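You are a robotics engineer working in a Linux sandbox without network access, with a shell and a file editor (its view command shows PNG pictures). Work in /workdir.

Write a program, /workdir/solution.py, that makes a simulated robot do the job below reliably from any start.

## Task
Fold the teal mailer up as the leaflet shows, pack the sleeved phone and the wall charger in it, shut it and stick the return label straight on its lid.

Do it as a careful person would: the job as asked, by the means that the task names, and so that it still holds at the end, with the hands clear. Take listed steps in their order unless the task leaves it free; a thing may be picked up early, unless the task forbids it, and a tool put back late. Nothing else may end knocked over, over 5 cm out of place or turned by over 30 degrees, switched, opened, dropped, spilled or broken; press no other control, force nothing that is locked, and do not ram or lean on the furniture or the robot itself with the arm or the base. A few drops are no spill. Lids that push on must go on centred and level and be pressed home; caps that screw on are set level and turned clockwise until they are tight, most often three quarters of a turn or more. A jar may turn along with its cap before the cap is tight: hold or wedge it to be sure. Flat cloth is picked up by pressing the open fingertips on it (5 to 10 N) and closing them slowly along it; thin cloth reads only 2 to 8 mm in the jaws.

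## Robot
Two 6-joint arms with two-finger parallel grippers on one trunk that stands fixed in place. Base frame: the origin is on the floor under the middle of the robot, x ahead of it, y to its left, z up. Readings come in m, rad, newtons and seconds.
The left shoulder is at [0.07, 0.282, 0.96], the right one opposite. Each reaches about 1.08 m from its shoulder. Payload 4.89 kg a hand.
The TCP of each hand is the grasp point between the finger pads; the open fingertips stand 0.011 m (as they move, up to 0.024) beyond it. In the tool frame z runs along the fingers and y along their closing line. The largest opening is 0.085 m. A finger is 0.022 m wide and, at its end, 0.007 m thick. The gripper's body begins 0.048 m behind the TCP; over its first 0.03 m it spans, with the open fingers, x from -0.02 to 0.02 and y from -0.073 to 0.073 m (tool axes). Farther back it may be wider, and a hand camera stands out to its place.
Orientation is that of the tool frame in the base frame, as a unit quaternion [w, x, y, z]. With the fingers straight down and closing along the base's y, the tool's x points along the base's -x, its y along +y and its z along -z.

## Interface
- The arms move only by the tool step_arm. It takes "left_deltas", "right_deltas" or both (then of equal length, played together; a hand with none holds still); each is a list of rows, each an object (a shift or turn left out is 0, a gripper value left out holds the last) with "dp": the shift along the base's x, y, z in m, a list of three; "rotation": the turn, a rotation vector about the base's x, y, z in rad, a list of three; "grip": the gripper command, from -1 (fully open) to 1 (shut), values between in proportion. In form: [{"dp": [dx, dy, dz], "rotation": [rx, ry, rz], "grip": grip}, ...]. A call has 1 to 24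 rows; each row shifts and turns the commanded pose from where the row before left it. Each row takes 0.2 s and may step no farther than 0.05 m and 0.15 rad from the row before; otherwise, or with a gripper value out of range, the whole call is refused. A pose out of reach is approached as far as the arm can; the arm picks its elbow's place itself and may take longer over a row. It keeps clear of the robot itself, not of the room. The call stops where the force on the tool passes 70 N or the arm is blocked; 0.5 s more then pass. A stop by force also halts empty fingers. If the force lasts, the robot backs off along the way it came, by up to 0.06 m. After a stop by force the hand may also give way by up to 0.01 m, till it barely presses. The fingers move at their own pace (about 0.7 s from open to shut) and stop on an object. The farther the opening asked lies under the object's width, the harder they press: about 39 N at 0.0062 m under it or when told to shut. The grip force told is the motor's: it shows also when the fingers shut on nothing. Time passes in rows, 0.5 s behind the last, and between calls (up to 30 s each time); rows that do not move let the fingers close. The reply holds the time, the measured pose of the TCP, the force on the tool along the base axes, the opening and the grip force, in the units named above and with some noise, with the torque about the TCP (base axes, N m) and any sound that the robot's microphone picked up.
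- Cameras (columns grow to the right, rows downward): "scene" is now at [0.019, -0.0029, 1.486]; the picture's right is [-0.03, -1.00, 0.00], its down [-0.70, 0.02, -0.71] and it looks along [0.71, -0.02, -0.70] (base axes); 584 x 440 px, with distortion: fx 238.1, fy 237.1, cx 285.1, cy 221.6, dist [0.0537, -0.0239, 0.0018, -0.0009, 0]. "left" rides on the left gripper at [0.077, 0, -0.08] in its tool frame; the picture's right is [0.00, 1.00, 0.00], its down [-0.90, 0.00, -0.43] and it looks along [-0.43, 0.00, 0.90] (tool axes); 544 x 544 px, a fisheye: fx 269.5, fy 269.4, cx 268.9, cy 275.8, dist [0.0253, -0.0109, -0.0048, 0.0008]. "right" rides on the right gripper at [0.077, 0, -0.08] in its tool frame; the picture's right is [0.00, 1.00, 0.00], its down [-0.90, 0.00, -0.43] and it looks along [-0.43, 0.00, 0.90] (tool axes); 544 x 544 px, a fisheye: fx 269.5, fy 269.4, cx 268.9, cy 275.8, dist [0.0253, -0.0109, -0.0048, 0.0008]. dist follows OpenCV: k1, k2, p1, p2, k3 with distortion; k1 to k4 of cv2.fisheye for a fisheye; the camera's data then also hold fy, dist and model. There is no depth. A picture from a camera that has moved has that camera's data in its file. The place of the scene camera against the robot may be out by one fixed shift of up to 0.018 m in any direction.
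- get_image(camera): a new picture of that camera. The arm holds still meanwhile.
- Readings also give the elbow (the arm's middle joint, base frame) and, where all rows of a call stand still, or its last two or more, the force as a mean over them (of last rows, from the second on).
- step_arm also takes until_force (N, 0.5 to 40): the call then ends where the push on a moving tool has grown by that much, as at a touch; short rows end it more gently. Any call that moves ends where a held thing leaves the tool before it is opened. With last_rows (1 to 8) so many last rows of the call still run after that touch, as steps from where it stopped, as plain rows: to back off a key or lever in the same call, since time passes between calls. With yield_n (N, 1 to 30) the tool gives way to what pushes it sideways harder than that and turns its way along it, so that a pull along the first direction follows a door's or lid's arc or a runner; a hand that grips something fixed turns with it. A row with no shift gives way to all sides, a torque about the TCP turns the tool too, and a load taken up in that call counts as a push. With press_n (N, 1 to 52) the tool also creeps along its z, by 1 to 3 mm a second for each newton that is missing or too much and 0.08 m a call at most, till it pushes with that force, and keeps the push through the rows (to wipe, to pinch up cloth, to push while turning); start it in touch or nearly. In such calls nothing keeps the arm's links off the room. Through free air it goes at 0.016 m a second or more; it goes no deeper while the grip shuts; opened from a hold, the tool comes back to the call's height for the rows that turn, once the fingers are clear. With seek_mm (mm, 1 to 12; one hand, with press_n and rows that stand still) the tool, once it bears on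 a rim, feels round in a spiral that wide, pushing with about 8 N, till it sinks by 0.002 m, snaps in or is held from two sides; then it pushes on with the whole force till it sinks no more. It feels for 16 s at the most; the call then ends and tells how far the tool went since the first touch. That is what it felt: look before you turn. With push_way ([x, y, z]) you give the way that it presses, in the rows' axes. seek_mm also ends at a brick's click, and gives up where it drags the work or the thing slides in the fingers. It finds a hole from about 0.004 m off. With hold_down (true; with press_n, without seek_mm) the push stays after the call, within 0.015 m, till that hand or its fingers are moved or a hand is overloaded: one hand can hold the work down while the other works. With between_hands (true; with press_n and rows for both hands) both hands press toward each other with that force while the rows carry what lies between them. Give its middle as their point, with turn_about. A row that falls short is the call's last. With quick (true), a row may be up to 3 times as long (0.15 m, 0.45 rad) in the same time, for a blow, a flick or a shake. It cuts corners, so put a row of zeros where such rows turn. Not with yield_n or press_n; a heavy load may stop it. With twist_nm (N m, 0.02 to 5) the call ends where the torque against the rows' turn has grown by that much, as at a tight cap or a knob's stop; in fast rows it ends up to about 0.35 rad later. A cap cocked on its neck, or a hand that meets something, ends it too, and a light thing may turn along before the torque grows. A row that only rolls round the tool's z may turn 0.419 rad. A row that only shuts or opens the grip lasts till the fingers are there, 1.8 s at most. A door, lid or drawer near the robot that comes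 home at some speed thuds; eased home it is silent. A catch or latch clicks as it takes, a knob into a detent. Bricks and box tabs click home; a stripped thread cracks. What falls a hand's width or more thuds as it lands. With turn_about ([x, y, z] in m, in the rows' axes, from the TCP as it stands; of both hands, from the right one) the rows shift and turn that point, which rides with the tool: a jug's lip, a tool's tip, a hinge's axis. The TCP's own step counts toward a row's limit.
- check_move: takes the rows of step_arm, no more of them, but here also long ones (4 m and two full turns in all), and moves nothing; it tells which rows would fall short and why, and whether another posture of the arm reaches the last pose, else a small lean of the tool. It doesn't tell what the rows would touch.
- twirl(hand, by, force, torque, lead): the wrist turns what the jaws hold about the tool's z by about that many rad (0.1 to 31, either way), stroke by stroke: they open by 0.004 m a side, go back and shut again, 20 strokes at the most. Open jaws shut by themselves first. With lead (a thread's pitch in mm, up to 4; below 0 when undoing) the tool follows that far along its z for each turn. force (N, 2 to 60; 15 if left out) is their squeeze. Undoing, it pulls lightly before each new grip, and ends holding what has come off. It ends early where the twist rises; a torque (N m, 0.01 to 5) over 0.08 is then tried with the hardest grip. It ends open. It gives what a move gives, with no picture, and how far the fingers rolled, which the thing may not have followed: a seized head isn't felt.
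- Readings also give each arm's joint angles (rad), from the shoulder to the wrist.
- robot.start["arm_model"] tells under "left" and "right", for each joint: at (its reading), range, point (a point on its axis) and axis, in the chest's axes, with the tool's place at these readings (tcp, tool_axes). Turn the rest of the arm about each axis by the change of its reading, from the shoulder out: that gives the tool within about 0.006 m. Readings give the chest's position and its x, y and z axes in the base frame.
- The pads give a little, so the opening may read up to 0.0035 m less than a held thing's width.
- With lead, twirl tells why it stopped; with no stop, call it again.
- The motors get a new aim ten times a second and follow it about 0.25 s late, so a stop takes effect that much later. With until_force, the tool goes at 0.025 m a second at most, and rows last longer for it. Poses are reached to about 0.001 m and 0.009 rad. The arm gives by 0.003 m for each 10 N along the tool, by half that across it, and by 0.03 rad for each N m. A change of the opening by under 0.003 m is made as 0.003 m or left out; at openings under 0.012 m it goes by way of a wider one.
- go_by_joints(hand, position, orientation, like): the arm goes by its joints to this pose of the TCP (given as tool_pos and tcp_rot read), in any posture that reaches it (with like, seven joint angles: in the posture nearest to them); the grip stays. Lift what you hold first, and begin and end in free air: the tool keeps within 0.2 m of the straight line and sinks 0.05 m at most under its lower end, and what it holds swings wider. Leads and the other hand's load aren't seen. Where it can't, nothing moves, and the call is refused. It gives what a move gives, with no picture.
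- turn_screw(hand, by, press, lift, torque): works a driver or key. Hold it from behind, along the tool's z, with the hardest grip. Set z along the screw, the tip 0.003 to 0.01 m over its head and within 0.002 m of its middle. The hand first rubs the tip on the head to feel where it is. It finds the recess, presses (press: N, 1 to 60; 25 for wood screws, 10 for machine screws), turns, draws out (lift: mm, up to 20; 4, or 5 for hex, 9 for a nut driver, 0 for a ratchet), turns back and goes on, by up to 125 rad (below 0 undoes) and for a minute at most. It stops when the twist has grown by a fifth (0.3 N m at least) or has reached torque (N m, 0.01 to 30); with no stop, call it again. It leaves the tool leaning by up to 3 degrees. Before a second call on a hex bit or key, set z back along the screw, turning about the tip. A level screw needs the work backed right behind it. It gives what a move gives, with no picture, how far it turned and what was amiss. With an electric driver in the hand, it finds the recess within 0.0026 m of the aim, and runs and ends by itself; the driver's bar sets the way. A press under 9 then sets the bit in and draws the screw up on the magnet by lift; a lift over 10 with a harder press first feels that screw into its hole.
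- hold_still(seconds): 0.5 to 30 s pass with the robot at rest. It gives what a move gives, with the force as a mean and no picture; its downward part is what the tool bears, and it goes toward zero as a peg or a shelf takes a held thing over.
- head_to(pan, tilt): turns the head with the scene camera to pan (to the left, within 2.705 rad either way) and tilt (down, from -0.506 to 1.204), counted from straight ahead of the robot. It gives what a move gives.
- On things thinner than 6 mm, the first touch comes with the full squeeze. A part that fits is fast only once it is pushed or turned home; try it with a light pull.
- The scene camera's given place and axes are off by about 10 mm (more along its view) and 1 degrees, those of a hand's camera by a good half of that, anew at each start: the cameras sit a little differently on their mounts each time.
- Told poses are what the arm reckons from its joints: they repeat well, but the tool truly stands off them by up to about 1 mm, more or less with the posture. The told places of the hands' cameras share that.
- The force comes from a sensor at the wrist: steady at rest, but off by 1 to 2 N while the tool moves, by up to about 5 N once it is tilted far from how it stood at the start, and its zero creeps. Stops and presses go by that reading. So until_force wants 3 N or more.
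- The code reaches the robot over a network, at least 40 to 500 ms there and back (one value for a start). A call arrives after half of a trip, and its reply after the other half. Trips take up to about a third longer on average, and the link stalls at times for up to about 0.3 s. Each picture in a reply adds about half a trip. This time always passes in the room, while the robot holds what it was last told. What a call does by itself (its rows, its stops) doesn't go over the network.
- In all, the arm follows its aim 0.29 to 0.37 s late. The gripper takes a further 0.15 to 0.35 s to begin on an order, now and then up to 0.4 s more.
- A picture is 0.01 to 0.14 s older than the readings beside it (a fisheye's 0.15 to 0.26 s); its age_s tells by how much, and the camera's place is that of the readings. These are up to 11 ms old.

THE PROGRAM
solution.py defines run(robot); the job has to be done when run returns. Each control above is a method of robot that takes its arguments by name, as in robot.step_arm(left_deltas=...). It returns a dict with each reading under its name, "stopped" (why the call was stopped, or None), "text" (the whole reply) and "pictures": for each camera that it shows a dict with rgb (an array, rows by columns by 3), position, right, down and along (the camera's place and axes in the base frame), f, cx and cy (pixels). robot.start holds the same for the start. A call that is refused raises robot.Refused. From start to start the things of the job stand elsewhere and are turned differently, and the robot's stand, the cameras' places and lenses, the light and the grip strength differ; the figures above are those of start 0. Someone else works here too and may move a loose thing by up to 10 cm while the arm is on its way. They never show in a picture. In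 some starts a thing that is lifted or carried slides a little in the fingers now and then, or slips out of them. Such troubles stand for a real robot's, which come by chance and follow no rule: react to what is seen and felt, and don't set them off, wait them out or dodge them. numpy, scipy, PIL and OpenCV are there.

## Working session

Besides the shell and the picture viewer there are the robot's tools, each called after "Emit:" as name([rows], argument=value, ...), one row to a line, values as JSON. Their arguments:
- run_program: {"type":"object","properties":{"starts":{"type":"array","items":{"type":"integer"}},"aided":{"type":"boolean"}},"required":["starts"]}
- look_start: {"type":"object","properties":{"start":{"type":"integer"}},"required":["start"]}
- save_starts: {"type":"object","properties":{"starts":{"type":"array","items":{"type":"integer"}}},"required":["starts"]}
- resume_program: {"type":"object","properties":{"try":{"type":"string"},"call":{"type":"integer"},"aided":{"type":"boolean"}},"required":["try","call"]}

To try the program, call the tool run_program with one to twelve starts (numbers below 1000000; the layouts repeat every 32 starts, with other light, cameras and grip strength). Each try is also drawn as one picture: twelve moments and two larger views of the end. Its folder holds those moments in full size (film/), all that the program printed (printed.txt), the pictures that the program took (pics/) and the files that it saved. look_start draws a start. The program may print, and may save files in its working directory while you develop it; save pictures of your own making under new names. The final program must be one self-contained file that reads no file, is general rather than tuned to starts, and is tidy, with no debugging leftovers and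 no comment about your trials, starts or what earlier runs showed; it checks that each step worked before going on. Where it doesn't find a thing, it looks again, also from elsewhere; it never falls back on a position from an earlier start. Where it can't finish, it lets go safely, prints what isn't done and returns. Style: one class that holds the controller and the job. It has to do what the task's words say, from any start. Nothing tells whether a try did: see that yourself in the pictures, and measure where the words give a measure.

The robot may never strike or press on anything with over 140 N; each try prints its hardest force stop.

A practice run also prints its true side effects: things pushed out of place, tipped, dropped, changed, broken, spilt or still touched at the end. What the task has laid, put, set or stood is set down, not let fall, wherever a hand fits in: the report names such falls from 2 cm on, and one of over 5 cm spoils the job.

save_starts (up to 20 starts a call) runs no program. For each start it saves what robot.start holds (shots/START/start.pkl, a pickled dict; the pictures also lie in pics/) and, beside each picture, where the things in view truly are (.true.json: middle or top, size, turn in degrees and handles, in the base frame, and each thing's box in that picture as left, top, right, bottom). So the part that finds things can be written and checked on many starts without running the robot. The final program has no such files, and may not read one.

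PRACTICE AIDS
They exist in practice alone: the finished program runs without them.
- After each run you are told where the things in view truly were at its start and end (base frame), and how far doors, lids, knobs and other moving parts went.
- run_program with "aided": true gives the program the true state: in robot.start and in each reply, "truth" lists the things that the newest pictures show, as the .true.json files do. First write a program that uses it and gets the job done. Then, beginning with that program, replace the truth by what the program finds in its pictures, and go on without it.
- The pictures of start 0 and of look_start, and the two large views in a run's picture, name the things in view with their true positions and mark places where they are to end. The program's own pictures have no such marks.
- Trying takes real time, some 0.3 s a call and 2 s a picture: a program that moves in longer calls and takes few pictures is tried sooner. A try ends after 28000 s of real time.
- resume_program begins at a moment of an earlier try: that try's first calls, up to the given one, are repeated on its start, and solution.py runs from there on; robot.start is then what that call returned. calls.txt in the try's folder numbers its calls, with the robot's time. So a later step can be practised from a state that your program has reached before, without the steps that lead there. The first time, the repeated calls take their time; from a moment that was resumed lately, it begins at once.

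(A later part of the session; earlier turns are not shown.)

View /workdir/v/a.png

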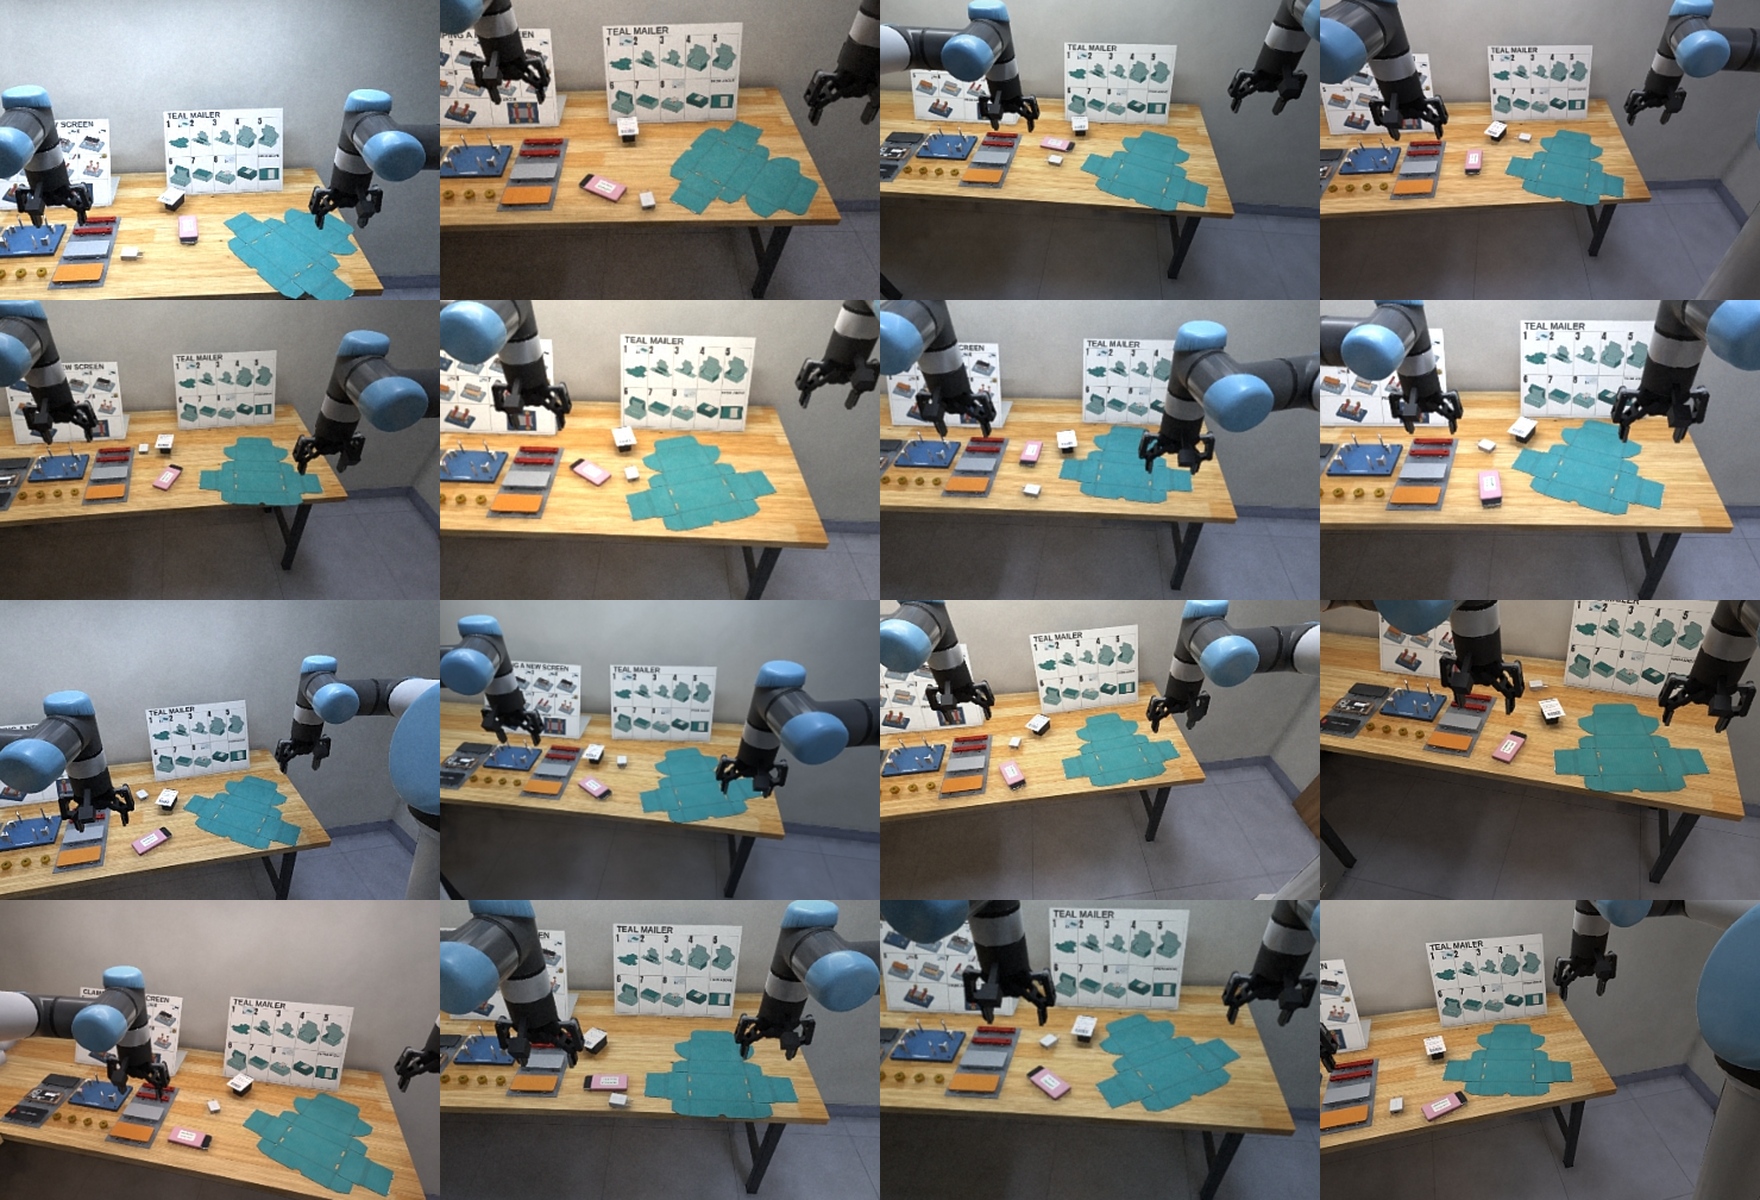

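```bash
cd /workdir; mkdir -p dev; cat > dev/base0.py <<'EOF'
import numpy as np, json, pickle
from scipy.spatial.transform import Rotation as Rot
from PIL import Image
def R_of(q): return Rot.from_quat([q[1],q[2],q[3],q[0]]).as_matrix()
def rv(v): return Rot.from_rotvec(v).as_matrix()
DOWN=np.diag([-1.,1,-1])
def Rz(a): return rv([0,0,np.radians(a)])
def Ry(a): return rv([0,np.radians(a),0])
def Rx(a): return rv([np.radians(a),0,0])
class B:
    def __init__(s,robot):
        s.r=robot; s.last=robot.start
        s.p={h:np.array(robot.start[h+'_tool_pos']) for h in('left','right')}
        s.R={h:R_of(robot.start[h+'_tcp_rot']) for h in('left','right')}
        s.n=0
    def move(s,h,p,R=None,grip=None,v=0.04,w=0.14,**kw):
        p=np.array(p,float); R=s.R[h] if R is None else R
        d=p-s.p[h]; r=Rot.from_matrix(R@s.R[h].T).as_rotvec()
        n=max(1,int(np.ceil(max(np.linalg.norm(d)/v,np.linalg.norm(r)/w))))
        rows=[dict(dp=list(d/n),rotation=list(r/n)) for i in range(n)]
        if grip is not None:
            for x in rows: x['grip']=grip
        for i in range(0,n,24):
            s.last=s.r.step_arm(**{h+'_deltas':rows[i:i+24]},**kw)
            if s.last['stopped']: print('stopped',s.last['stopped']);break
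        s.p[h]=p; s.R[h]=R
        if s.last['stopped'] or kw:
            s.p[h]=np.array(s.last[h+'_tool_pos']); s.R[h]=R_of(s.last[h+'_tcp_rot'])
        return s.last
    def pic(s,c):
        r=s.r.get_image(camera=c); return r
EOF
cat dev/base0.py > solution.py; cat >> solution.py <<'EOF'
def run(robot):
    b=B(robot)
    print(json.dumps(robot.start.get('truth')))
    r=b.move('right',[0.80,-0.12,0.95],DOWN,grip=-1)
    print(r['text']); print(r.keys(), r['pictures'].keys())
    r=b.pic('right'); print(r['text']); print(r.keys());print(json.dumps(r.get('truth')))
    b.move('right',[0.93,-0.12,0.93],Ry(-50)@DOWN); b.pic('right')
    for y in (-0.02,-0.12,-0.22):
        for z in (0.96,0.88):
            r=b.move('right',[1.02,y,z],Ry(-45)@DOWN); b.pic('right')
            print(r['right_tool_pos'])
    b.move('right',[0.8,-0.12,0.95],Ry(0)@DOWN)
EOF
```

```text
(no output)
```

Emit:
run_program(starts=[0], aided=true)

```text
start 0: the program ran to its end; ended at 18 s after 17 calls; force stops 0; side effects: none; picture: runs/003_start0/film.png
truly, at the start (base frame, m): teal mailer middle [0.759, -0.109, 0.741], turned -109.0 degrees; sleeved phone middle [0.713, 0.157, 0.748], turned 75.0 degrees; teal mailer inside top [0.763, -0.111, 0.743], turned -109.0 degrees; wall charger middle [0.907, 0.265, 0.751], turned -97.0 degrees; return label middle [0.878, 0.15, 0.793], turned -120.0 degrees; teal mailer right front ear middle [0.648, -0.186, 0.741], turned to -0.0 degrees (shut 90.0, open 0.0); teal mailer right inner wall middle [0.701, -0.281, 0.741], turned to 0.0 degrees (shut 90.0, open 0.0); teal mailer right wall top middle [0.711, -0.251, 0.741], turned to 0.0 degrees (shut 90.0, open 0.0); teal mailer right outer wall middle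 [0.721, -0.221, 0.741], turned to -0.0 degrees (shut 90.0, open 0.0); orange silicone pad middle [0.707, 0.423, 0.753], turned -90.0 degrees; teal mailer right back ear middle [0.8, -0.237, 0.741], turned to 0.0 degrees (shut 90.0, open 0.0); teal mailer front wall middle [0.682, -0.083, 0.741], turned to 0.0 degrees (shut 90.0, open 0.0); pressure plate middle [0.795, 0.423, 0.755], turned -90.0 degrees; grey press parts mat middle [0.811, 0.423, 0.745], turned -90.0 degrees; brass thumb nut middle [0.717, 0.524, 0.748], turned -90.0 degrees; teal mailer back wall middle [0.836, -0.135, 0.741], turned to -0.0 degrees (shut 90.0, open 0.0)
truly, at the end (base frame, m): teal mailer middle [0.759, -0.109, 0.741], turned -109.0 degrees; sleeved phone middle [0.713, 0.157, 0.748], turned 75.0 degrees; teal mailer inside top [0.763, -0.111, 0.743], turned -109.0 degrees; wall charger middle [0.907, 0.265, 0.751], turned -97.0 degrees; return label middle [0.878, 0.15, 0.793], turned -120.0 degrees; teal mailer back wall middle [0.836, -0.135, 0.741], turned to -0.0 degrees (shut 90.0, open 0.0); teal mailer left back ear middle [0.869, -0.033, 0.741], turned to 0.0 degrees (shut 90.0, open 0.0); teal mailer right back ear middle [0.8, -0.237, 0.741], turned to 0.0 degrees (shut 90.0, open 0.0); teal mailer lid middle [0.912, -0.161, 0.741], turned to -0.0 degrees (shut 90.0, open 0.0); teal mailer left outer wall middle [0.796, 0.002, 0.741], turned to -0.0 degrees (shut 90.0, open 0.0); teal mailer front wall middle [0.682, -0.083, 0.741], turned to 0.0 degrees (shut 90.0, open 0.0); teal mailer right outer wall middle [0.721, -0.221, 0.741], turned to -0.0 degrees (shut 90.0, open 0.0); teal mailer left wall top middle [0.807, 0.033, 0.741], turned to 0.0 degrees (shut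 90.0, open 0.0); teal mailer left lid wing middle [0.944, -0.068, 0.741], turned to 0.0 degrees (shut 90.0, open 0.0); teal mailer right lid wing middle [0.881, -0.254, 0.741], turned to 0.0 degrees (shut 90.0, open 0.0); teal mailer right wall top middle [0.711, -0.251, 0.741], turned to 0.0 degrees (shut 90.0, open 0.0)
truly, parts that move: teal mailer right front ear turns from 90 (shut) to 0 (open) degrees: -0 at the start, -0 to -0 on the way, -0 at the end; teal mailer right inner wall turns from 90 (shut) to 0 (open) degrees: 0 at the start, 0 to 0 on the way, 0 at the end; teal mailer right wall top turns from 90 (shut) to 0 (open) degrees: 0 at the start, 0 to 0 on the way, 0 at the end; teal mailer right outer wall turns from 90 (shut) to 0 (open) degrees: -0 at the start, -0 to -0 on the way, -0 at the end; teal mailer right back ear turns from 90 (shut) to 0 (open) degrees: 0 at the start, 0 to 0 on the way, 0 at the end; teal mailer front wall turns from 90 (shut) to 0 (open) degrees: 0 at the start, 0 to 0 on the way, 0 at the end; teal mailer back wall turns from 90 (shut) to 0 (open) degrees: -0 at the start, -0 to -0 on the way, -0 at the end; teal mailer left back ear turns from 90 (shut) to 0 (open) degrees: 0 at the start, 0 to 0 on the way, 0 at the end
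, "centre": [0.878, 0.15, 0.793], "size": [0.06, 0.085, 0.0], "yaw": -120.0, "tilt": 0, "foot_top_z": [0.792, 0.793]}, {"name": "teal mailer back wall", "centre": [0.836, -0.135, 0.741], "moves": "turns", "axis": [-0.32, -0.95, 0.0], "pivot": [0.809, -0.126, 0.741], "now": -0.0, "shut_open": [90.0, 0.0]}, {"name": "teal mailer left back ear", "centre": [0.869, -0.033, 0.741], "handles": [[0.871, -0.015, 0.741]], "moves": "turns", "axis": [0.95, -0.32, 0.0], "pivot": [0.864, -0.055, 0.741], "now": 0.0, "shut_open": [90.0, 0.0]}, {"name": "teal mailer right back ear", "centre": [0.8, -0.237, 0.741], "handles": [[0.791, -0.252, 0.741]], "moves": "turns", "axis": [-0.95, 0.32, 0.0], "pivot": [0.81, -0.216, 0.741], "now": 0.0, "shut_open": [90.0, 0.0]}, {"name": "teal mailer lid", "centre": [0.912, -0.161, 0.741], "moves": "turns", "axis": [-0.32, -0.95, 0.0], "pivot": [0.864, -0.145, 0.741], "now": -0.0, "shut_open": [90.0, 0.0]}, {"name": "teal mailer left outer wall", "centre": [0.796, 0.002, 0.741], "moves": "turns", "axis": [0.95, -0.32, 0.0], "pivot": [0.787, -0.026, 0.741], "now": -0.0, "shut_open": [90.0, 0.0]}, {"name": "teal mailer front wall", "centre": [0.682, -0.083, 0.741], "moves": "turns", "axis": [0.32, 0.95, 0.0], "pivot": [0.709, -0.092, 0.741], "now": 0.0, "shut_open": [90.0, 0.0]}, {"name": "teal mailer right outer wall", "centre": [0.721, -0.221, 0.741], "moves": "turns", "axis": [-0.95, 0.32, 0.0], "pivot": [0.731, -0.193, 0.741], "now": -0.0, "shut_open": [90.0, 0.0]}, {"name": "teal mailer left wall top", "centre": [0.807, 0.033, 0.741], "moves": "turns", "axis": [0.95, -0.32, 0.0], "pivot": [0.806, 0.029, 0.741], "now": 0.0, "shut_open": [90.0, 0.0]}, {"name": "teal mailer left lid wing", "centre": [0.944, -0.068, 0.741], "handles": [[0.96, -0.053, 0.741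]], "moves": "turns", "axis": [0.95, -0.32, 0.0], "pivot": [0.935, -0.087, 0.741], "now": 0.0, "shut_open": [90.0, 0.0]}, {"name": "teal mailer right lid wing", "centre": [0.881, -0.254, 0.741], "handles": [[0.884, -0.276, 0.741]], "moves": "turns", "axis": [-0.95, 0.32, 0.0], "pivot": [0.886, -0.233, 0.741], "now": 0.0, "shut_open": [90.0, 0.0]}, {"name": "teal mailer right wall top", "centre": [0.711, -0.251, 0.741], "moves": "turns", "axis": [-0.95, 0.32, 0.0], "pivot": [0.712, -0.248, 0.741], "now": 0.0, "shut_open": [90.0, 0.0]}]
[1.0195, -0.0201, 0.9592]
[1.0194, -0.02, 0.8797]
[1.0203, -0.1202, 0.9596]
[1.0202, -0.1202, 0.8795]
[1.0196, -0.2204, 0.9595]
[1.0197, -0.2204, 0.8802]
```

```bash
cd /workdir; ls runs/003_start0 runs/003_start0/*/; cat runs/003_start0/calls.txt; grep -v '^\[{' runs/003_start0/printed.txt | head -60
```

```text
runs/003_start0:
calls.txt
film
film.png
pics
printed.txt
solution.py

runs/003_start0/film/:
00_0s.png
01_0s.png
02_7s.png
03_7s.png
04_7s.png
05_12s.png
06_12s.png
07_18s.png
08_18s.png
09_18s.png
10_18s.png
11_18s.png

runs/003_start0/pics/:
000_left.json
000_left.png
000_right.json
000_right.png
000_scene.json
000_scene.png
002_right.json
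002_right.png
005_right.json
005_right.png
007_right.json
007_right.png
009_right.json
009_right.png
011_right.json
011_right.png
014_right.json
014_right.png
016_right.json
016_right.png
018_right.json
018_right.png
1 3.2 s step_arm
2 3.4 s get_image
3 6.5 s step_arm
4 6.6 s get_image
5 8.3 s step_arm
6 8.4 s get_image
7 9.5 s step_arm
8 9.6 s get_image
9 11.2 s step_arm
10 11.3 s get_image
11 12.4 s step_arm
12 12.5 s get_image
13 14.1 s step_arm
14 14.2 s get_image
15 15.3 s step_arm
16 15.4 s get_image
17 17.8 s step_arm
clock: 3.2
left_tool_pos: [0.6411, 0.326, 1.0557]
left_tcp_rot: [0.0, 0.0, 1.0, 0.0]
left_contact_force: [0.4, 0.0, 0.1]
left_moment: [0.0, 0.06, 0.01]
left_opening: 0.0851
left_finger_force: 0.0
left_joint angles: [-0.07, 0.211, 0.0, 1.56, 1.772, 1.571, -0.07]
left_elbow: [0.1489, 0.419, 1.376]
right_tool_pos: [0.7992, -0.1209, 0.9505]
right_tcp_rot: [0.0, 0.0, 1.0, 0.0]
right_contact_force: [0.9, 0.2, 0.5]
right_moment: [-0.03, 0.11, -0.01]
right_opening: 0.0851
right_finger_force: 0.0
right_joint angles: [0.215, 0.784, 0.0, 0.962, 1.745, 1.571, 0.216]
right_elbow: [0.3519, -0.349, 1.2608]
right joints allow a turn about the tool's z of: [2.793, -3.142]
chest position: [0.0001, -0.0001, 0.96]
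chest axes: [[1.0, 0.0, 0.0], [0.0, 1.0, 0.0], [0.0, 0.0, 1.0]]
head pan, tilt: [-0.028, 0.782]
dict_keys(['stopped', 'text', 'clock', 'left_tool_pos', 'left_tcp_rot', 'left_contact_force', 'left_moment', 'left_opening', 'left_finger_force', 'left_joint angles', 'left_elbow', 'right_tool_pos', 'right_tcp_rot', 'right_contact_force', 'right_moment', 'right_opening', 'right_finger_force', 'right_joint angles', 'right_elbow', "right joints allow a turn about the tool's z of", 'chest position', 'chest axes', 'head pan, tilt', 'truth', 'pictures']) dict_keys([])
taken
dict_keys(['stopped', 'text', 'taken', 'truth', 'pictures'])
[1.0195, -0.0201, 0.9592]
[1.0194, -0.02, 0.8797]
[1.0203, -0.1202, 0.9596]
[1.0202, -0.1202, 0.8795]
[1.0196, -0.2204, 0.9595]
[1.0197, -0.2204, 0.8802]
```

View /workdir/runs/003_start0/film.png

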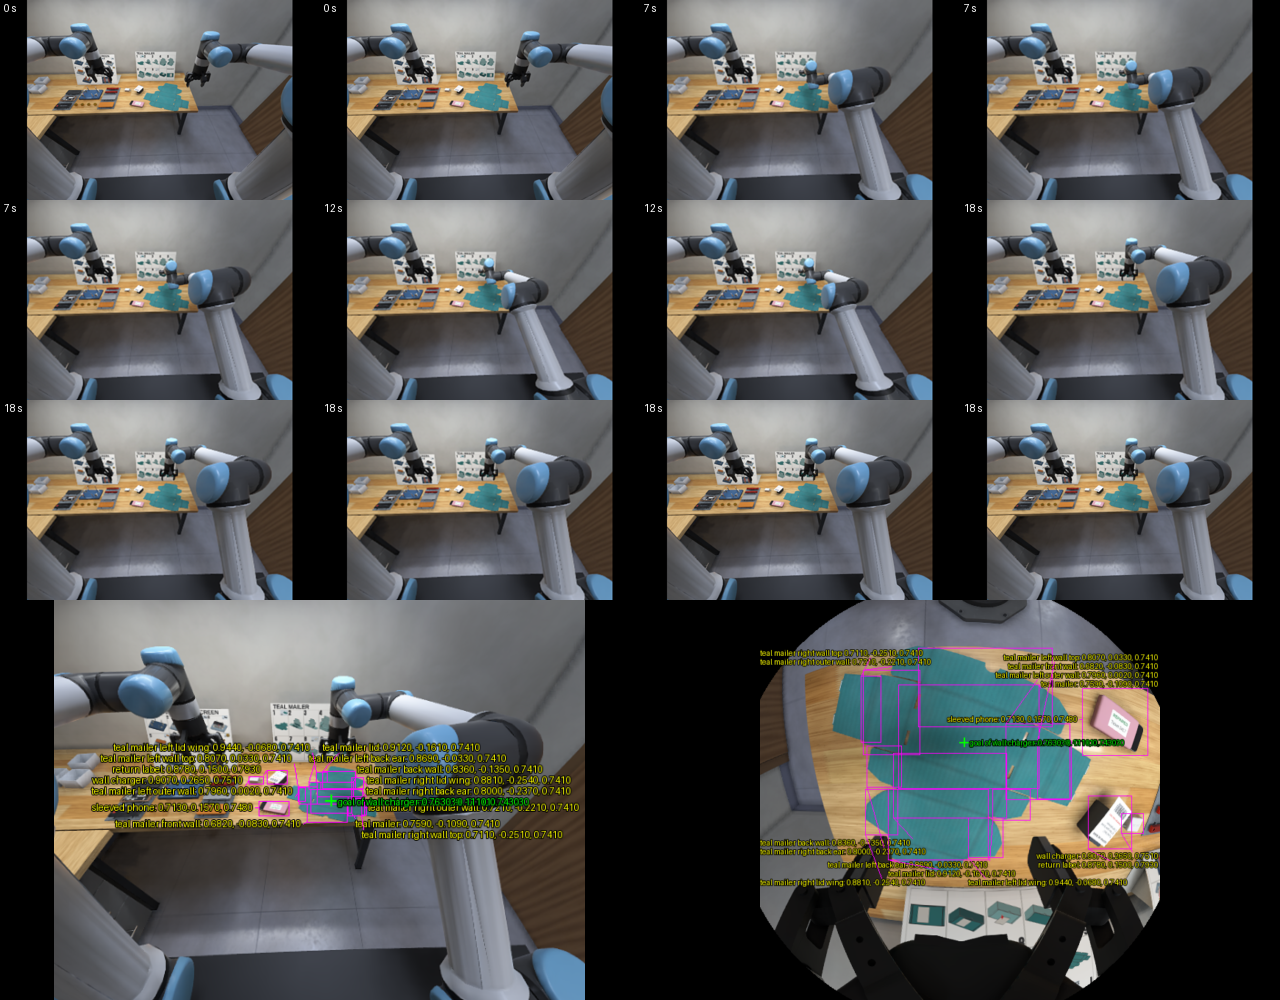

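```bash
cd /workdir; python3 -c "
from PIL import Image
im=Image.new('RGB',(3*600,2*600))
for i,n in enumerate(['007','011','016','009','014','018']):
    a=Image.open(f'runs/003_start0/pics/{n}_right.png').rotate(180).resize((600,600),Image.LANCZOS)
    im.paste(a,((i%3)*600,(i//3)*600))
im.save('v/a.png')
Image.open('runs/003_start0/pics/002_right.png').rotate(180).resize((1088,1088),Image.LANCZOS).save('v/b.png')
"
```

```text
(no output)
```

View /workdir/v/a.png

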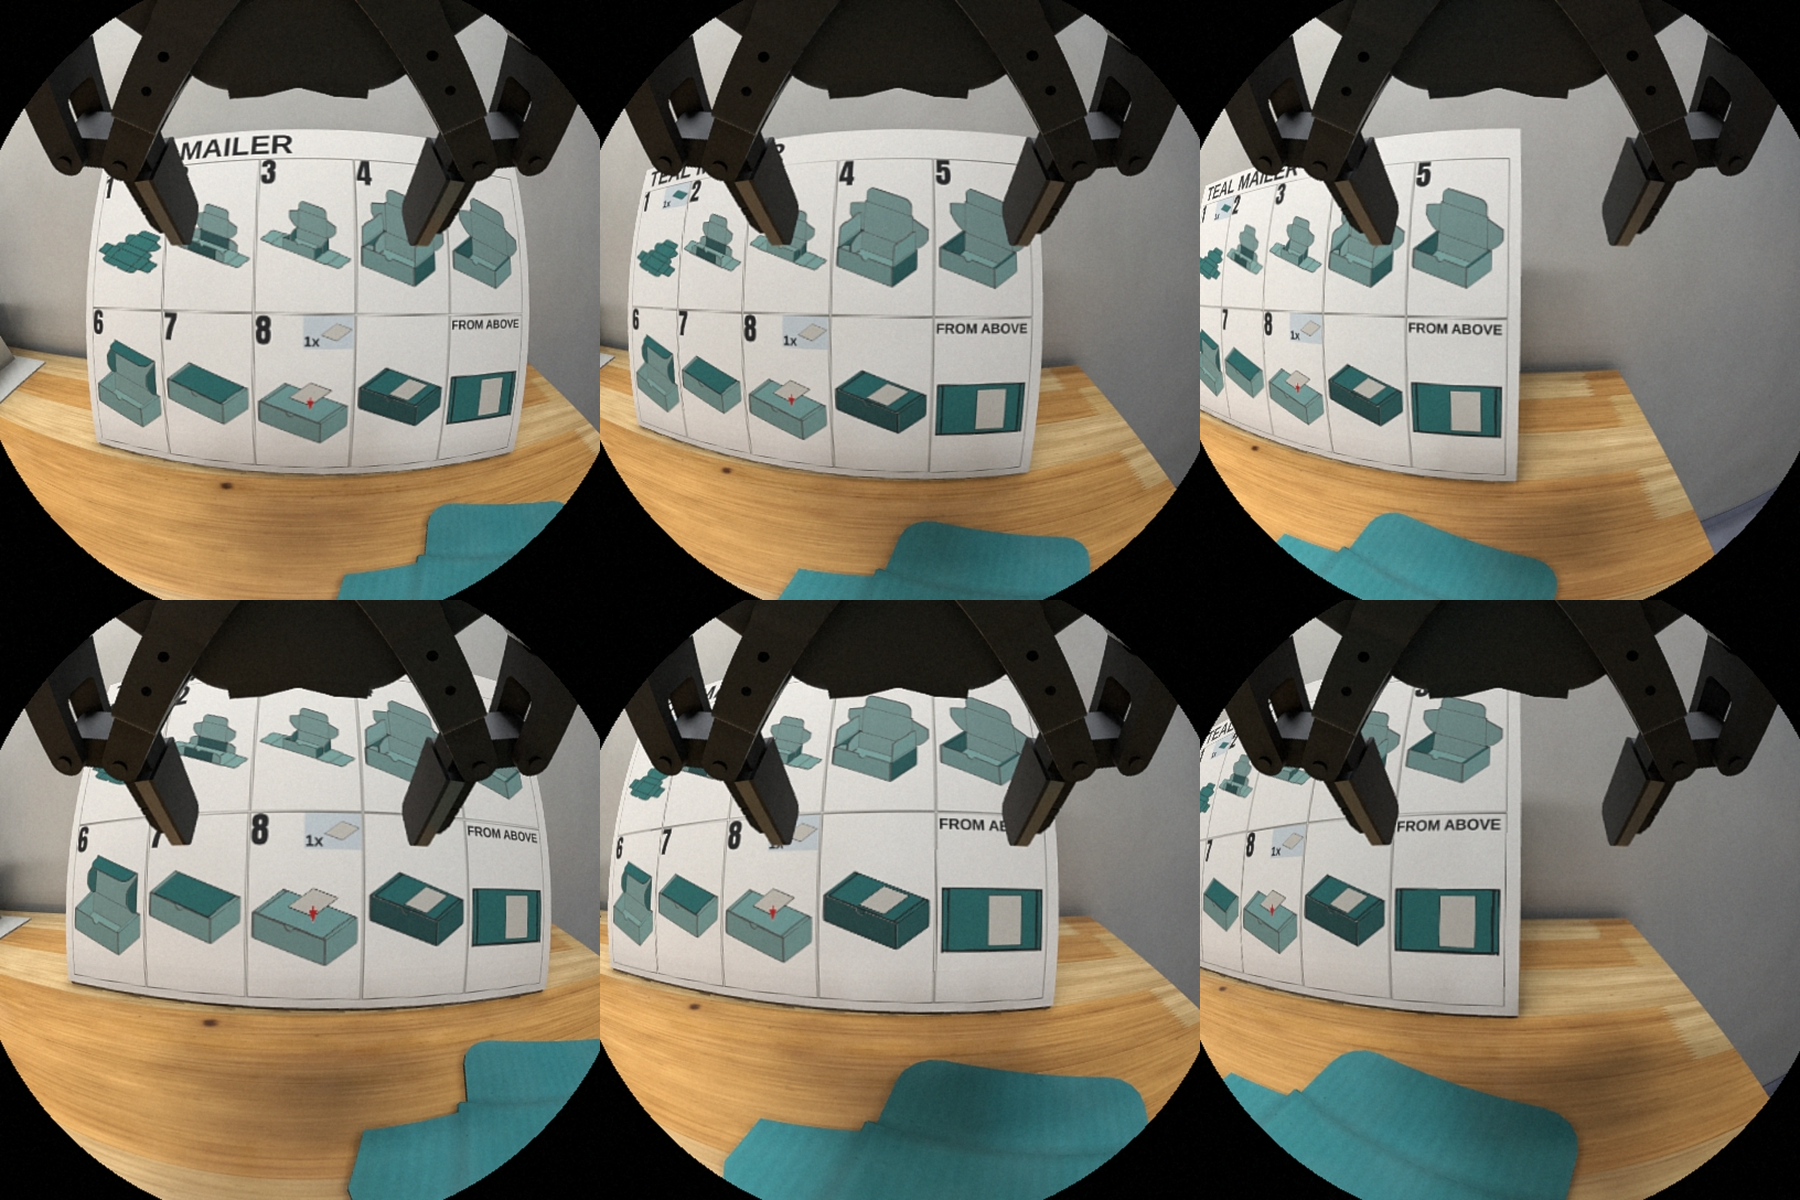

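View /workdir/v/b.png

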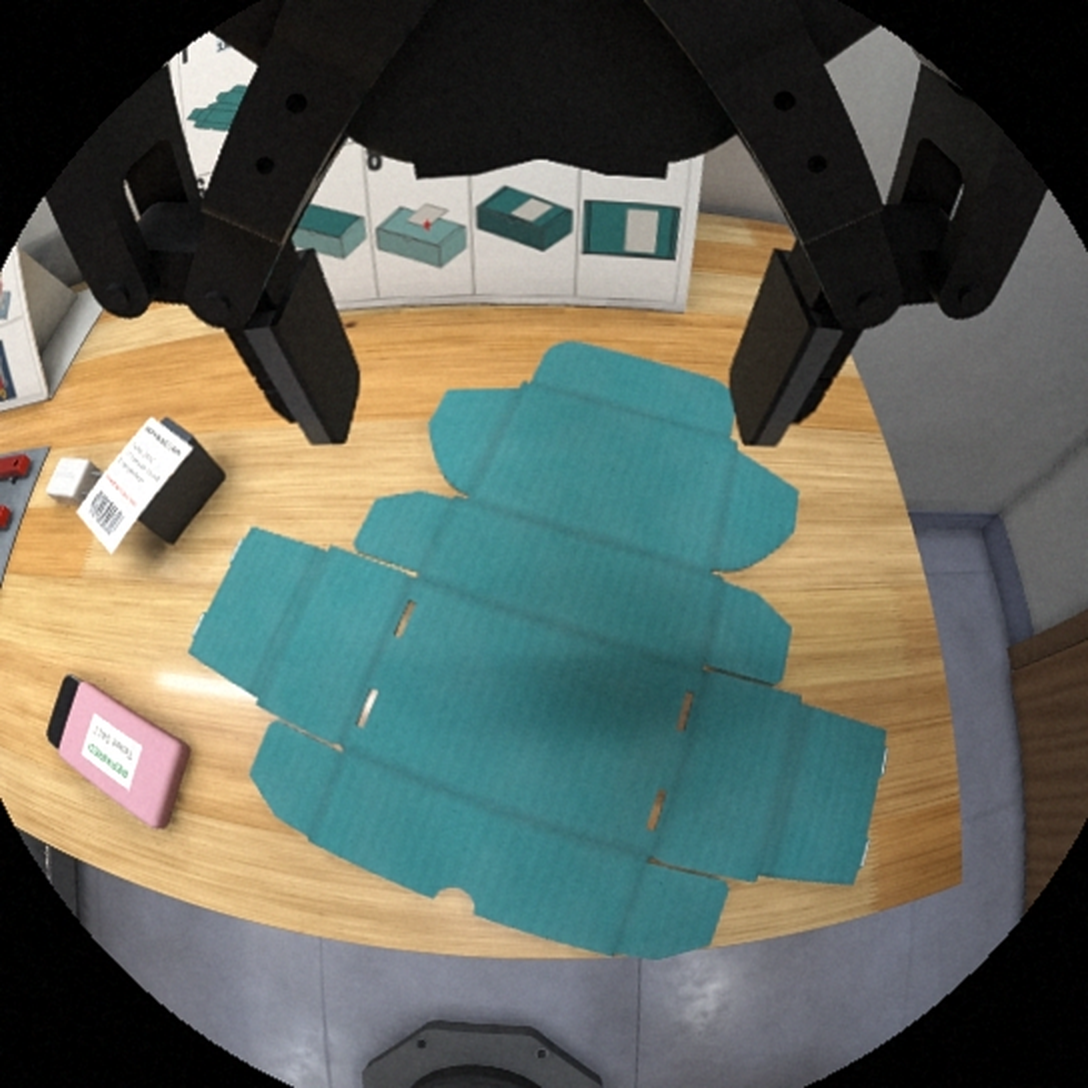

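```bash
cd /workdir; cat > dev/cam.py <<'EOF'
import numpy as np, json, cv2
from PIL import Image
def load(path):
    c=json.load(open(path[:-4]+'.json')); c['rgb']=np.array(Image.open(path).convert('RGB'))
    for k in('position','right','down','along','dist'): c[k]=np.array(c[k],float)
    return c
def project(c,P):
    d=np.asarray(P,float)-c['position']
    x=d@c['right'];y=d@c['down'];z=d@c['along']; k=c['dist']
    if c['model']=='fisheye':
        r=np.hypot(x,y)+1e-12; t=np.arctan2(r,z); t2=t*t
        s=t*(1+t2*(k[0]+t2*(k[1]+t2*(k[2]+t2*k[3]))))/r
        u,v=x*s,y*s
        u=np.where(t>1.3,1e3,u)
    else:
        z=np.maximum(z,1e-3);x=x/z;y=y/z;r2=x*x+y*y;s=1+r2*(k[0]+r2*(k[1]+r2*k[4]))
        u=x*s+2*k[2]*x*y+k[3]*(r2+2*x*x); v=y*s+k[2]*(r2+2*y*y)+2*k[3]*x*y
        u=np.where(r2>3,1e3,u)
    return np.stack([c['f']*u+c['cx'],c['fy']*v+c['cy']],-1)
def ray(c,uv):
    uv=np.asarray(uv,float); u=(uv[...,0]-c['cx'])/c['f']; v=(uv[...,1]-c['cy'])/c['fy']; k=c['dist']
    if c['model']=='fisheye':
        rd=np.hypot(u,v)+1e-12; t=rd.copy()
        for i in range(10):
            t2=t*t; t=rd/(1+t2*(k[0]+t2*(k[1]+t2*(k[2]+t2*k[3]))))
        x,y,z=u/rd*np.sin(t),v/rd*np.sin(t),np.cos(t)
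    else:
        x,y=u.copy(),v.copy()
        for i in range(10):
            r2=x*x+y*y;s=1+r2*(k[0]+r2*(k[1]+r2*k[4]))
            x,y=(u-2*k[2]*x*y-k[3]*(r2+2*x*x))/s,(v-k[2]*(r2+2*y*y)-2*k[3]*x*y)/s
        z=np.ones_like(x)
    d=x[...,None]*c['right']+y[...,None]*c['down']+z[...,None]*c['along']
    return d/np.linalg.norm(d,axis=-1,keepdims=True)
def onplane(c,uv,z):
    d=ray(c,uv); return c['position']+d*((z-c['position'][2])/d[...,2])[...,None]
def rect(c,o,ex,ey,xr,yr,res):
    xs=np.arange(xr[0],xr[1],res); ys=np.arange(yr[1],yr[0],-res)
    X,Y=np.meshgrid(xs,ys); P=np.array(o)+X[...,None]*np.array(ex)+Y[...,None]*np.array(ey)
    uv=project(c,P).astype(np.float32)
    return cv2.remap(c['rgb'],uv[...,0],uv[...,1],cv2.INTER_CUBIC)
def tri(obs):
    A=np.zeros((3,3));b=np.zeros(3)
    for c,uv in obs:
        d=ray(c,np.array(uv,float));M=np.eye(3)-np.outer(d,d);A+=M;b+=M@c['position']
    return np.linalg.solve(A,b)
EOF
python3 -c "
import sys; sys.path.insert(0,'dev')
from cam import *
a=load('runs/003_start0/pics/016_right.png');b=load('runs/003_start0/pics/011_right.png');c=load('runs/003_start0/pics/007_right.png')
f=lambda x,y:(543.5-x*544/600,543.5-y*544/600)
print(tri([(a,f(320,128)),(b,f(430,137))]))
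print(tri([(a,f(317,480)),(b,f(430,472)),(c,f(515,452))]))
print(onplane(c,np.array(f(98,443)),0.74))
"
```

```text
[ 1.17149472 -0.23532586  1.02072536]
[ 1.06282114 -0.23220495  0.74146771]
[1.07826283 0.19145294 0.74      ]
```

```bash
cd /workdir; cat dev/base0.py > solution.py; cat >> solution.py <<'EOF'
def run(robot):
    b=B(robot)
    b.move('left',[0.6,0.45,1.05],DOWN)
    b.move('right',[0.93,-0.12,0.95],Ry(-45)@DOWN)
    for z,ys in ((0.99,(-0.15,-0.02,0.11)),(0.86,(0.11,-0.02,-0.17))):
        for y in ys:
            x=1.065+(z-0.74)*0.385-0.04
            r=b.move('right',[x,y,z],Ry(-45)@DOWN); b.pic('right')
    b.move('right',[0.9,-0.12,0.92],Ry(0)@DOWN)
    c=np.array([0.759,-0.109,0]); 
    Rb=Rz(-19)
    for u,v in ((0.2,0),(0.16,0.1),(0.16,-0.1),(0.02,-0.14),(0,0),(0.02,0.14),(-0.06,0.1),(-0.06,-0.1)):
        b.move('right',c+Rb@np.array([u+0.06,v,0.82]),Rb@Ry(20)@DOWN); b.pic('right')
    b.move('right',[0.65,-0.3,1.0],DOWN)
    b.move('left',[0.9,0.15,0.9],DOWN); b.pic('left')
    b.move('left',[0.8,0.15,0.86],Ry(-35)@DOWN); b.pic('left')
    b.move('left',[0.75,0.16,0.83],DOWN); b.pic('left')
    b.move('left',[0.88,0.22,0.86],Rz(-70)@Ry(-35)@DOWN); b.pic('left')
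    b.move('left',[0.93,0.27,0.83],DOWN); b.pic('left')
    b.move('left',[0.88,0.15,0.9],DOWN)
    b.move('left',[0.86,0.08,0.86],Rz(60)@Ry(-35)@DOWN); b.pic('left')
EOF
```

```text
(no output)
```

Emit:
run_program(starts=[0])

```text
start 0: the program ran to its end; ended at 50 s after 45 calls; force stops 0; side effects: none; picture: runs/004_start0/film.png
truly, at the start (base frame, m): teal mailer middle [0.759, -0.109, 0.741], turned -109.0 degrees; sleeved phone middle [0.713, 0.157, 0.748], turned 75.0 degrees; teal mailer inside top [0.763, -0.111, 0.743], turned -109.0 degrees; wall charger middle [0.907, 0.265, 0.751], turned -97.0 degrees; return label middle [0.878, 0.15, 0.793], turned -120.0 degrees; teal mailer right front ear middle [0.648, -0.186, 0.741], turned to -0.0 degrees (shut 90.0, open 0.0); teal mailer right inner wall middle [0.701, -0.281, 0.741], turned to 0.0 degrees (shut 90.0, open 0.0); teal mailer right wall top middle [0.711, -0.251, 0.741], turned to 0.0 degrees (shut 90.0, open 0.0); teal mailer right outer wall middle [0.721, -0.221, 0.741], turned to -0.0 degrees (shut 90.0, open 0.0); orange silicone pad middle [0.707, 0.423, 0.753], turned -90.0 degrees; teal mailer right back ear middle [0.8, -0.237, 0.741], turned to 0.0 degrees (shut 90.0, open 0.0); teal mailer front wall middle [0.682, -0.083, 0.741], turned to 0.0 degrees (shut 90.0, open 0.0); pressure plate middle [0.795, 0.423, 0.755], turned -90.0 degrees; grey press parts mat middle [0.811, 0.423, 0.745], turned -90.0 degrees; brass thumb nut middle [0.717, 0.524, 0.748], turned -90.0 degrees; teal mailer back wall middle [0.836, -0.135, 0.741], turned to -0.0 degrees (shut 90.0, open 0.0)
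truly, at the end (base frame, m): teal mailer middle [0.759, -0.109, 0.741], turned -109.0 degrees; sleeved phone middle [0.713, 0.157, 0.748], turned 75.0 degrees; teal mailer inside top [0.763, -0.111, 0.743], turned -109.0 degrees; wall charger middle [0.907, 0.265, 0.751], turned -97.0 degrees; return label middle [0.878, 0.15, 0.793], turned -120.0 degrees; steel label block middle [0.893, 0.141, 0.766], turned -120.0 degrees; teal mailer left inner wall middle [0.817, 0.063, 0.741], turned to 0.0 degrees (shut 90.0, open 0.0); teal mailer left wall top middle [0.807, 0.033, 0.741], turned to 0.0 degrees (shut 90.0, open 0.0); teal mailer left outer wall middle [0.796, 0.002, 0.741], turned to -0.0 degrees (shut 90.0, open 0.0); teal mailer left back ear middle [0.869, -0.033, 0.741], turned to 0.0 degrees (shut 90.0, open 0.0); teal mailer left front ear middle [0.717, 0.019, 0.741], turned to -0.0 degrees (shut 90.0, open 0.0); teal mailer left lid wing middle [0.944, -0.068, 0.741], turned to 0.0 degrees (shut 90.0, open 0.0); teal mailer back wall middle [0.836, -0.135, 0.741], turned to -0.0 degrees (shut 90.0, open 0.0); teal mailer front wall middle [0.682, -0.083, 0.741], turned to 0.0 degrees (shut 90.0, open 0.0); teal mailer lid middle [0.912, -0.161, 0.741], turned to -0.0 degrees (shut 90.0, open 0.0); mailer leaflet middle [1.149, -0.025, 0.882], turned -92.0 degrees
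truly, parts that move: teal mailer right front ear turns from 90 (shut) to 0 (open) degrees: -0 at the start, -0 to -0 on the way, -0 at the end; teal mailer right inner wall turns from 90 (shut) to 0 (open) degrees: 0 at the start, 0 to 0 on the way, 0 at the end; teal mailer right wall top turns from 90 (shut) to 0 (open) degrees: 0 at the start, 0 to 0 on the way, 0 at the end; teal mailer right outer wall turns from 90 (shut) to 0 (open) degrees: -0 at the start, -0 to -0 on the way, -0 at the end; teal mailer right back ear turns from 90 (shut) to 0 (open) degrees: 0 at the start, 0 to 0 on the way, 0 at the end; teal mailer front wall turns from 90 (shut) to 0 (open) degrees: 0 at the start, 0 to 0 on the way, 0 at the end; teal mailer back wall turns from 90 (shut) to 0 (open) degrees: -0 at the start, -0 to -0 on the way, -0 at the end; teal mailer lid turns from 90 (shut) to 0 (open) degrees: -0 at the start, -0 to -0 on the way, -0 at the end
```

```bash
cd /workdir; ls runs/004_start0/pics/*.png; cat > dev/lf.py <<'EOF'
import sys; sys.path.insert(0,'dev')
from cam import *
import glob
fs=sorted(glob.glob('runs/004_start0/pics/0*_right.png'))[1:]
o=np.array([1.063,-0.234,0.741]); ey=np.array([0.1087,0,0.279]);ey/=np.linalg.norm(ey); ex=np.array([-0.035,-1,0.]);ex/=np.linalg.norm(ex)
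ims=[]
for f in fs[:6]:
    c=load(f); n=np.cross(ex,ey); 
    p=c['position']+c['along']*((o-c['position'])@n/(c['along']@n)); x=(p-o)@ex;y=(p-o)@ey
    print(x,y,np.linalg.norm(p-c['position']))
    yy=0.20 if y>0.15 else 0.075
    ims.append(rect(c,o,ex,ey,(x-0.11,x+0.11-1e-6),(yy-0.07,yy+0.07-1e-6),0.00025))
Image.fromarray(np.vstack([np.hstack([ims[2],ims[3]]),np.hstack([ims[1],ims[4]]),np.hstack([ims[0],ims[5]])])).save('v/a.png')
EOF
python3 dev/lf.py
```

```text
runs/004_start0/pics/000_left.png
runs/004_start0/pics/000_right.png
runs/004_start0/pics/000_scene.png
runs/004_start0/pics/005_right.png
runs/004_start0/pics/007_right.png
runs/004_start0/pics/009_right.png
runs/004_start0/pics/011_right.png
runs/004_start0/pics/014_right.png
runs/004_start0/pics/016_right.png
runs/004_start0/pics/020_right.png
runs/004_start0/pics/022_right.png
runs/004_start0/pics/024_right.png
runs/004_start0/pics/027_right.png
runs/004_start0/pics/029_right.png
runs/004_start0/pics/031_right.png
runs/004_start0/pics/033_right.png
runs/004_start0/pics/036_right.png
runs/004_start0/pics/040_left.png
runs/004_start0/pics/042_left.png
runs/004_start0/pics/044_left.png
runs/004_start0/pics/047_left.png
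runs/004_start0/pics/049_left.png
runs/004_start0/pics/053_left.png
-0.09317711913183965 0.1947591778727295 0.18195351048715533
-0.09807350132590292 0.19528247970599577 0.18310571646016097
-0.1034839009692304 0.19455144811015762 0.18413213585882168
-0.1025893223326476 0.05592457973329464 0.18450390720818988
0.02823670437639283 0.055065489318891964 0.17950941681271004
0.17835141780991826 0.05515152213293292 0.17440470286133367
```

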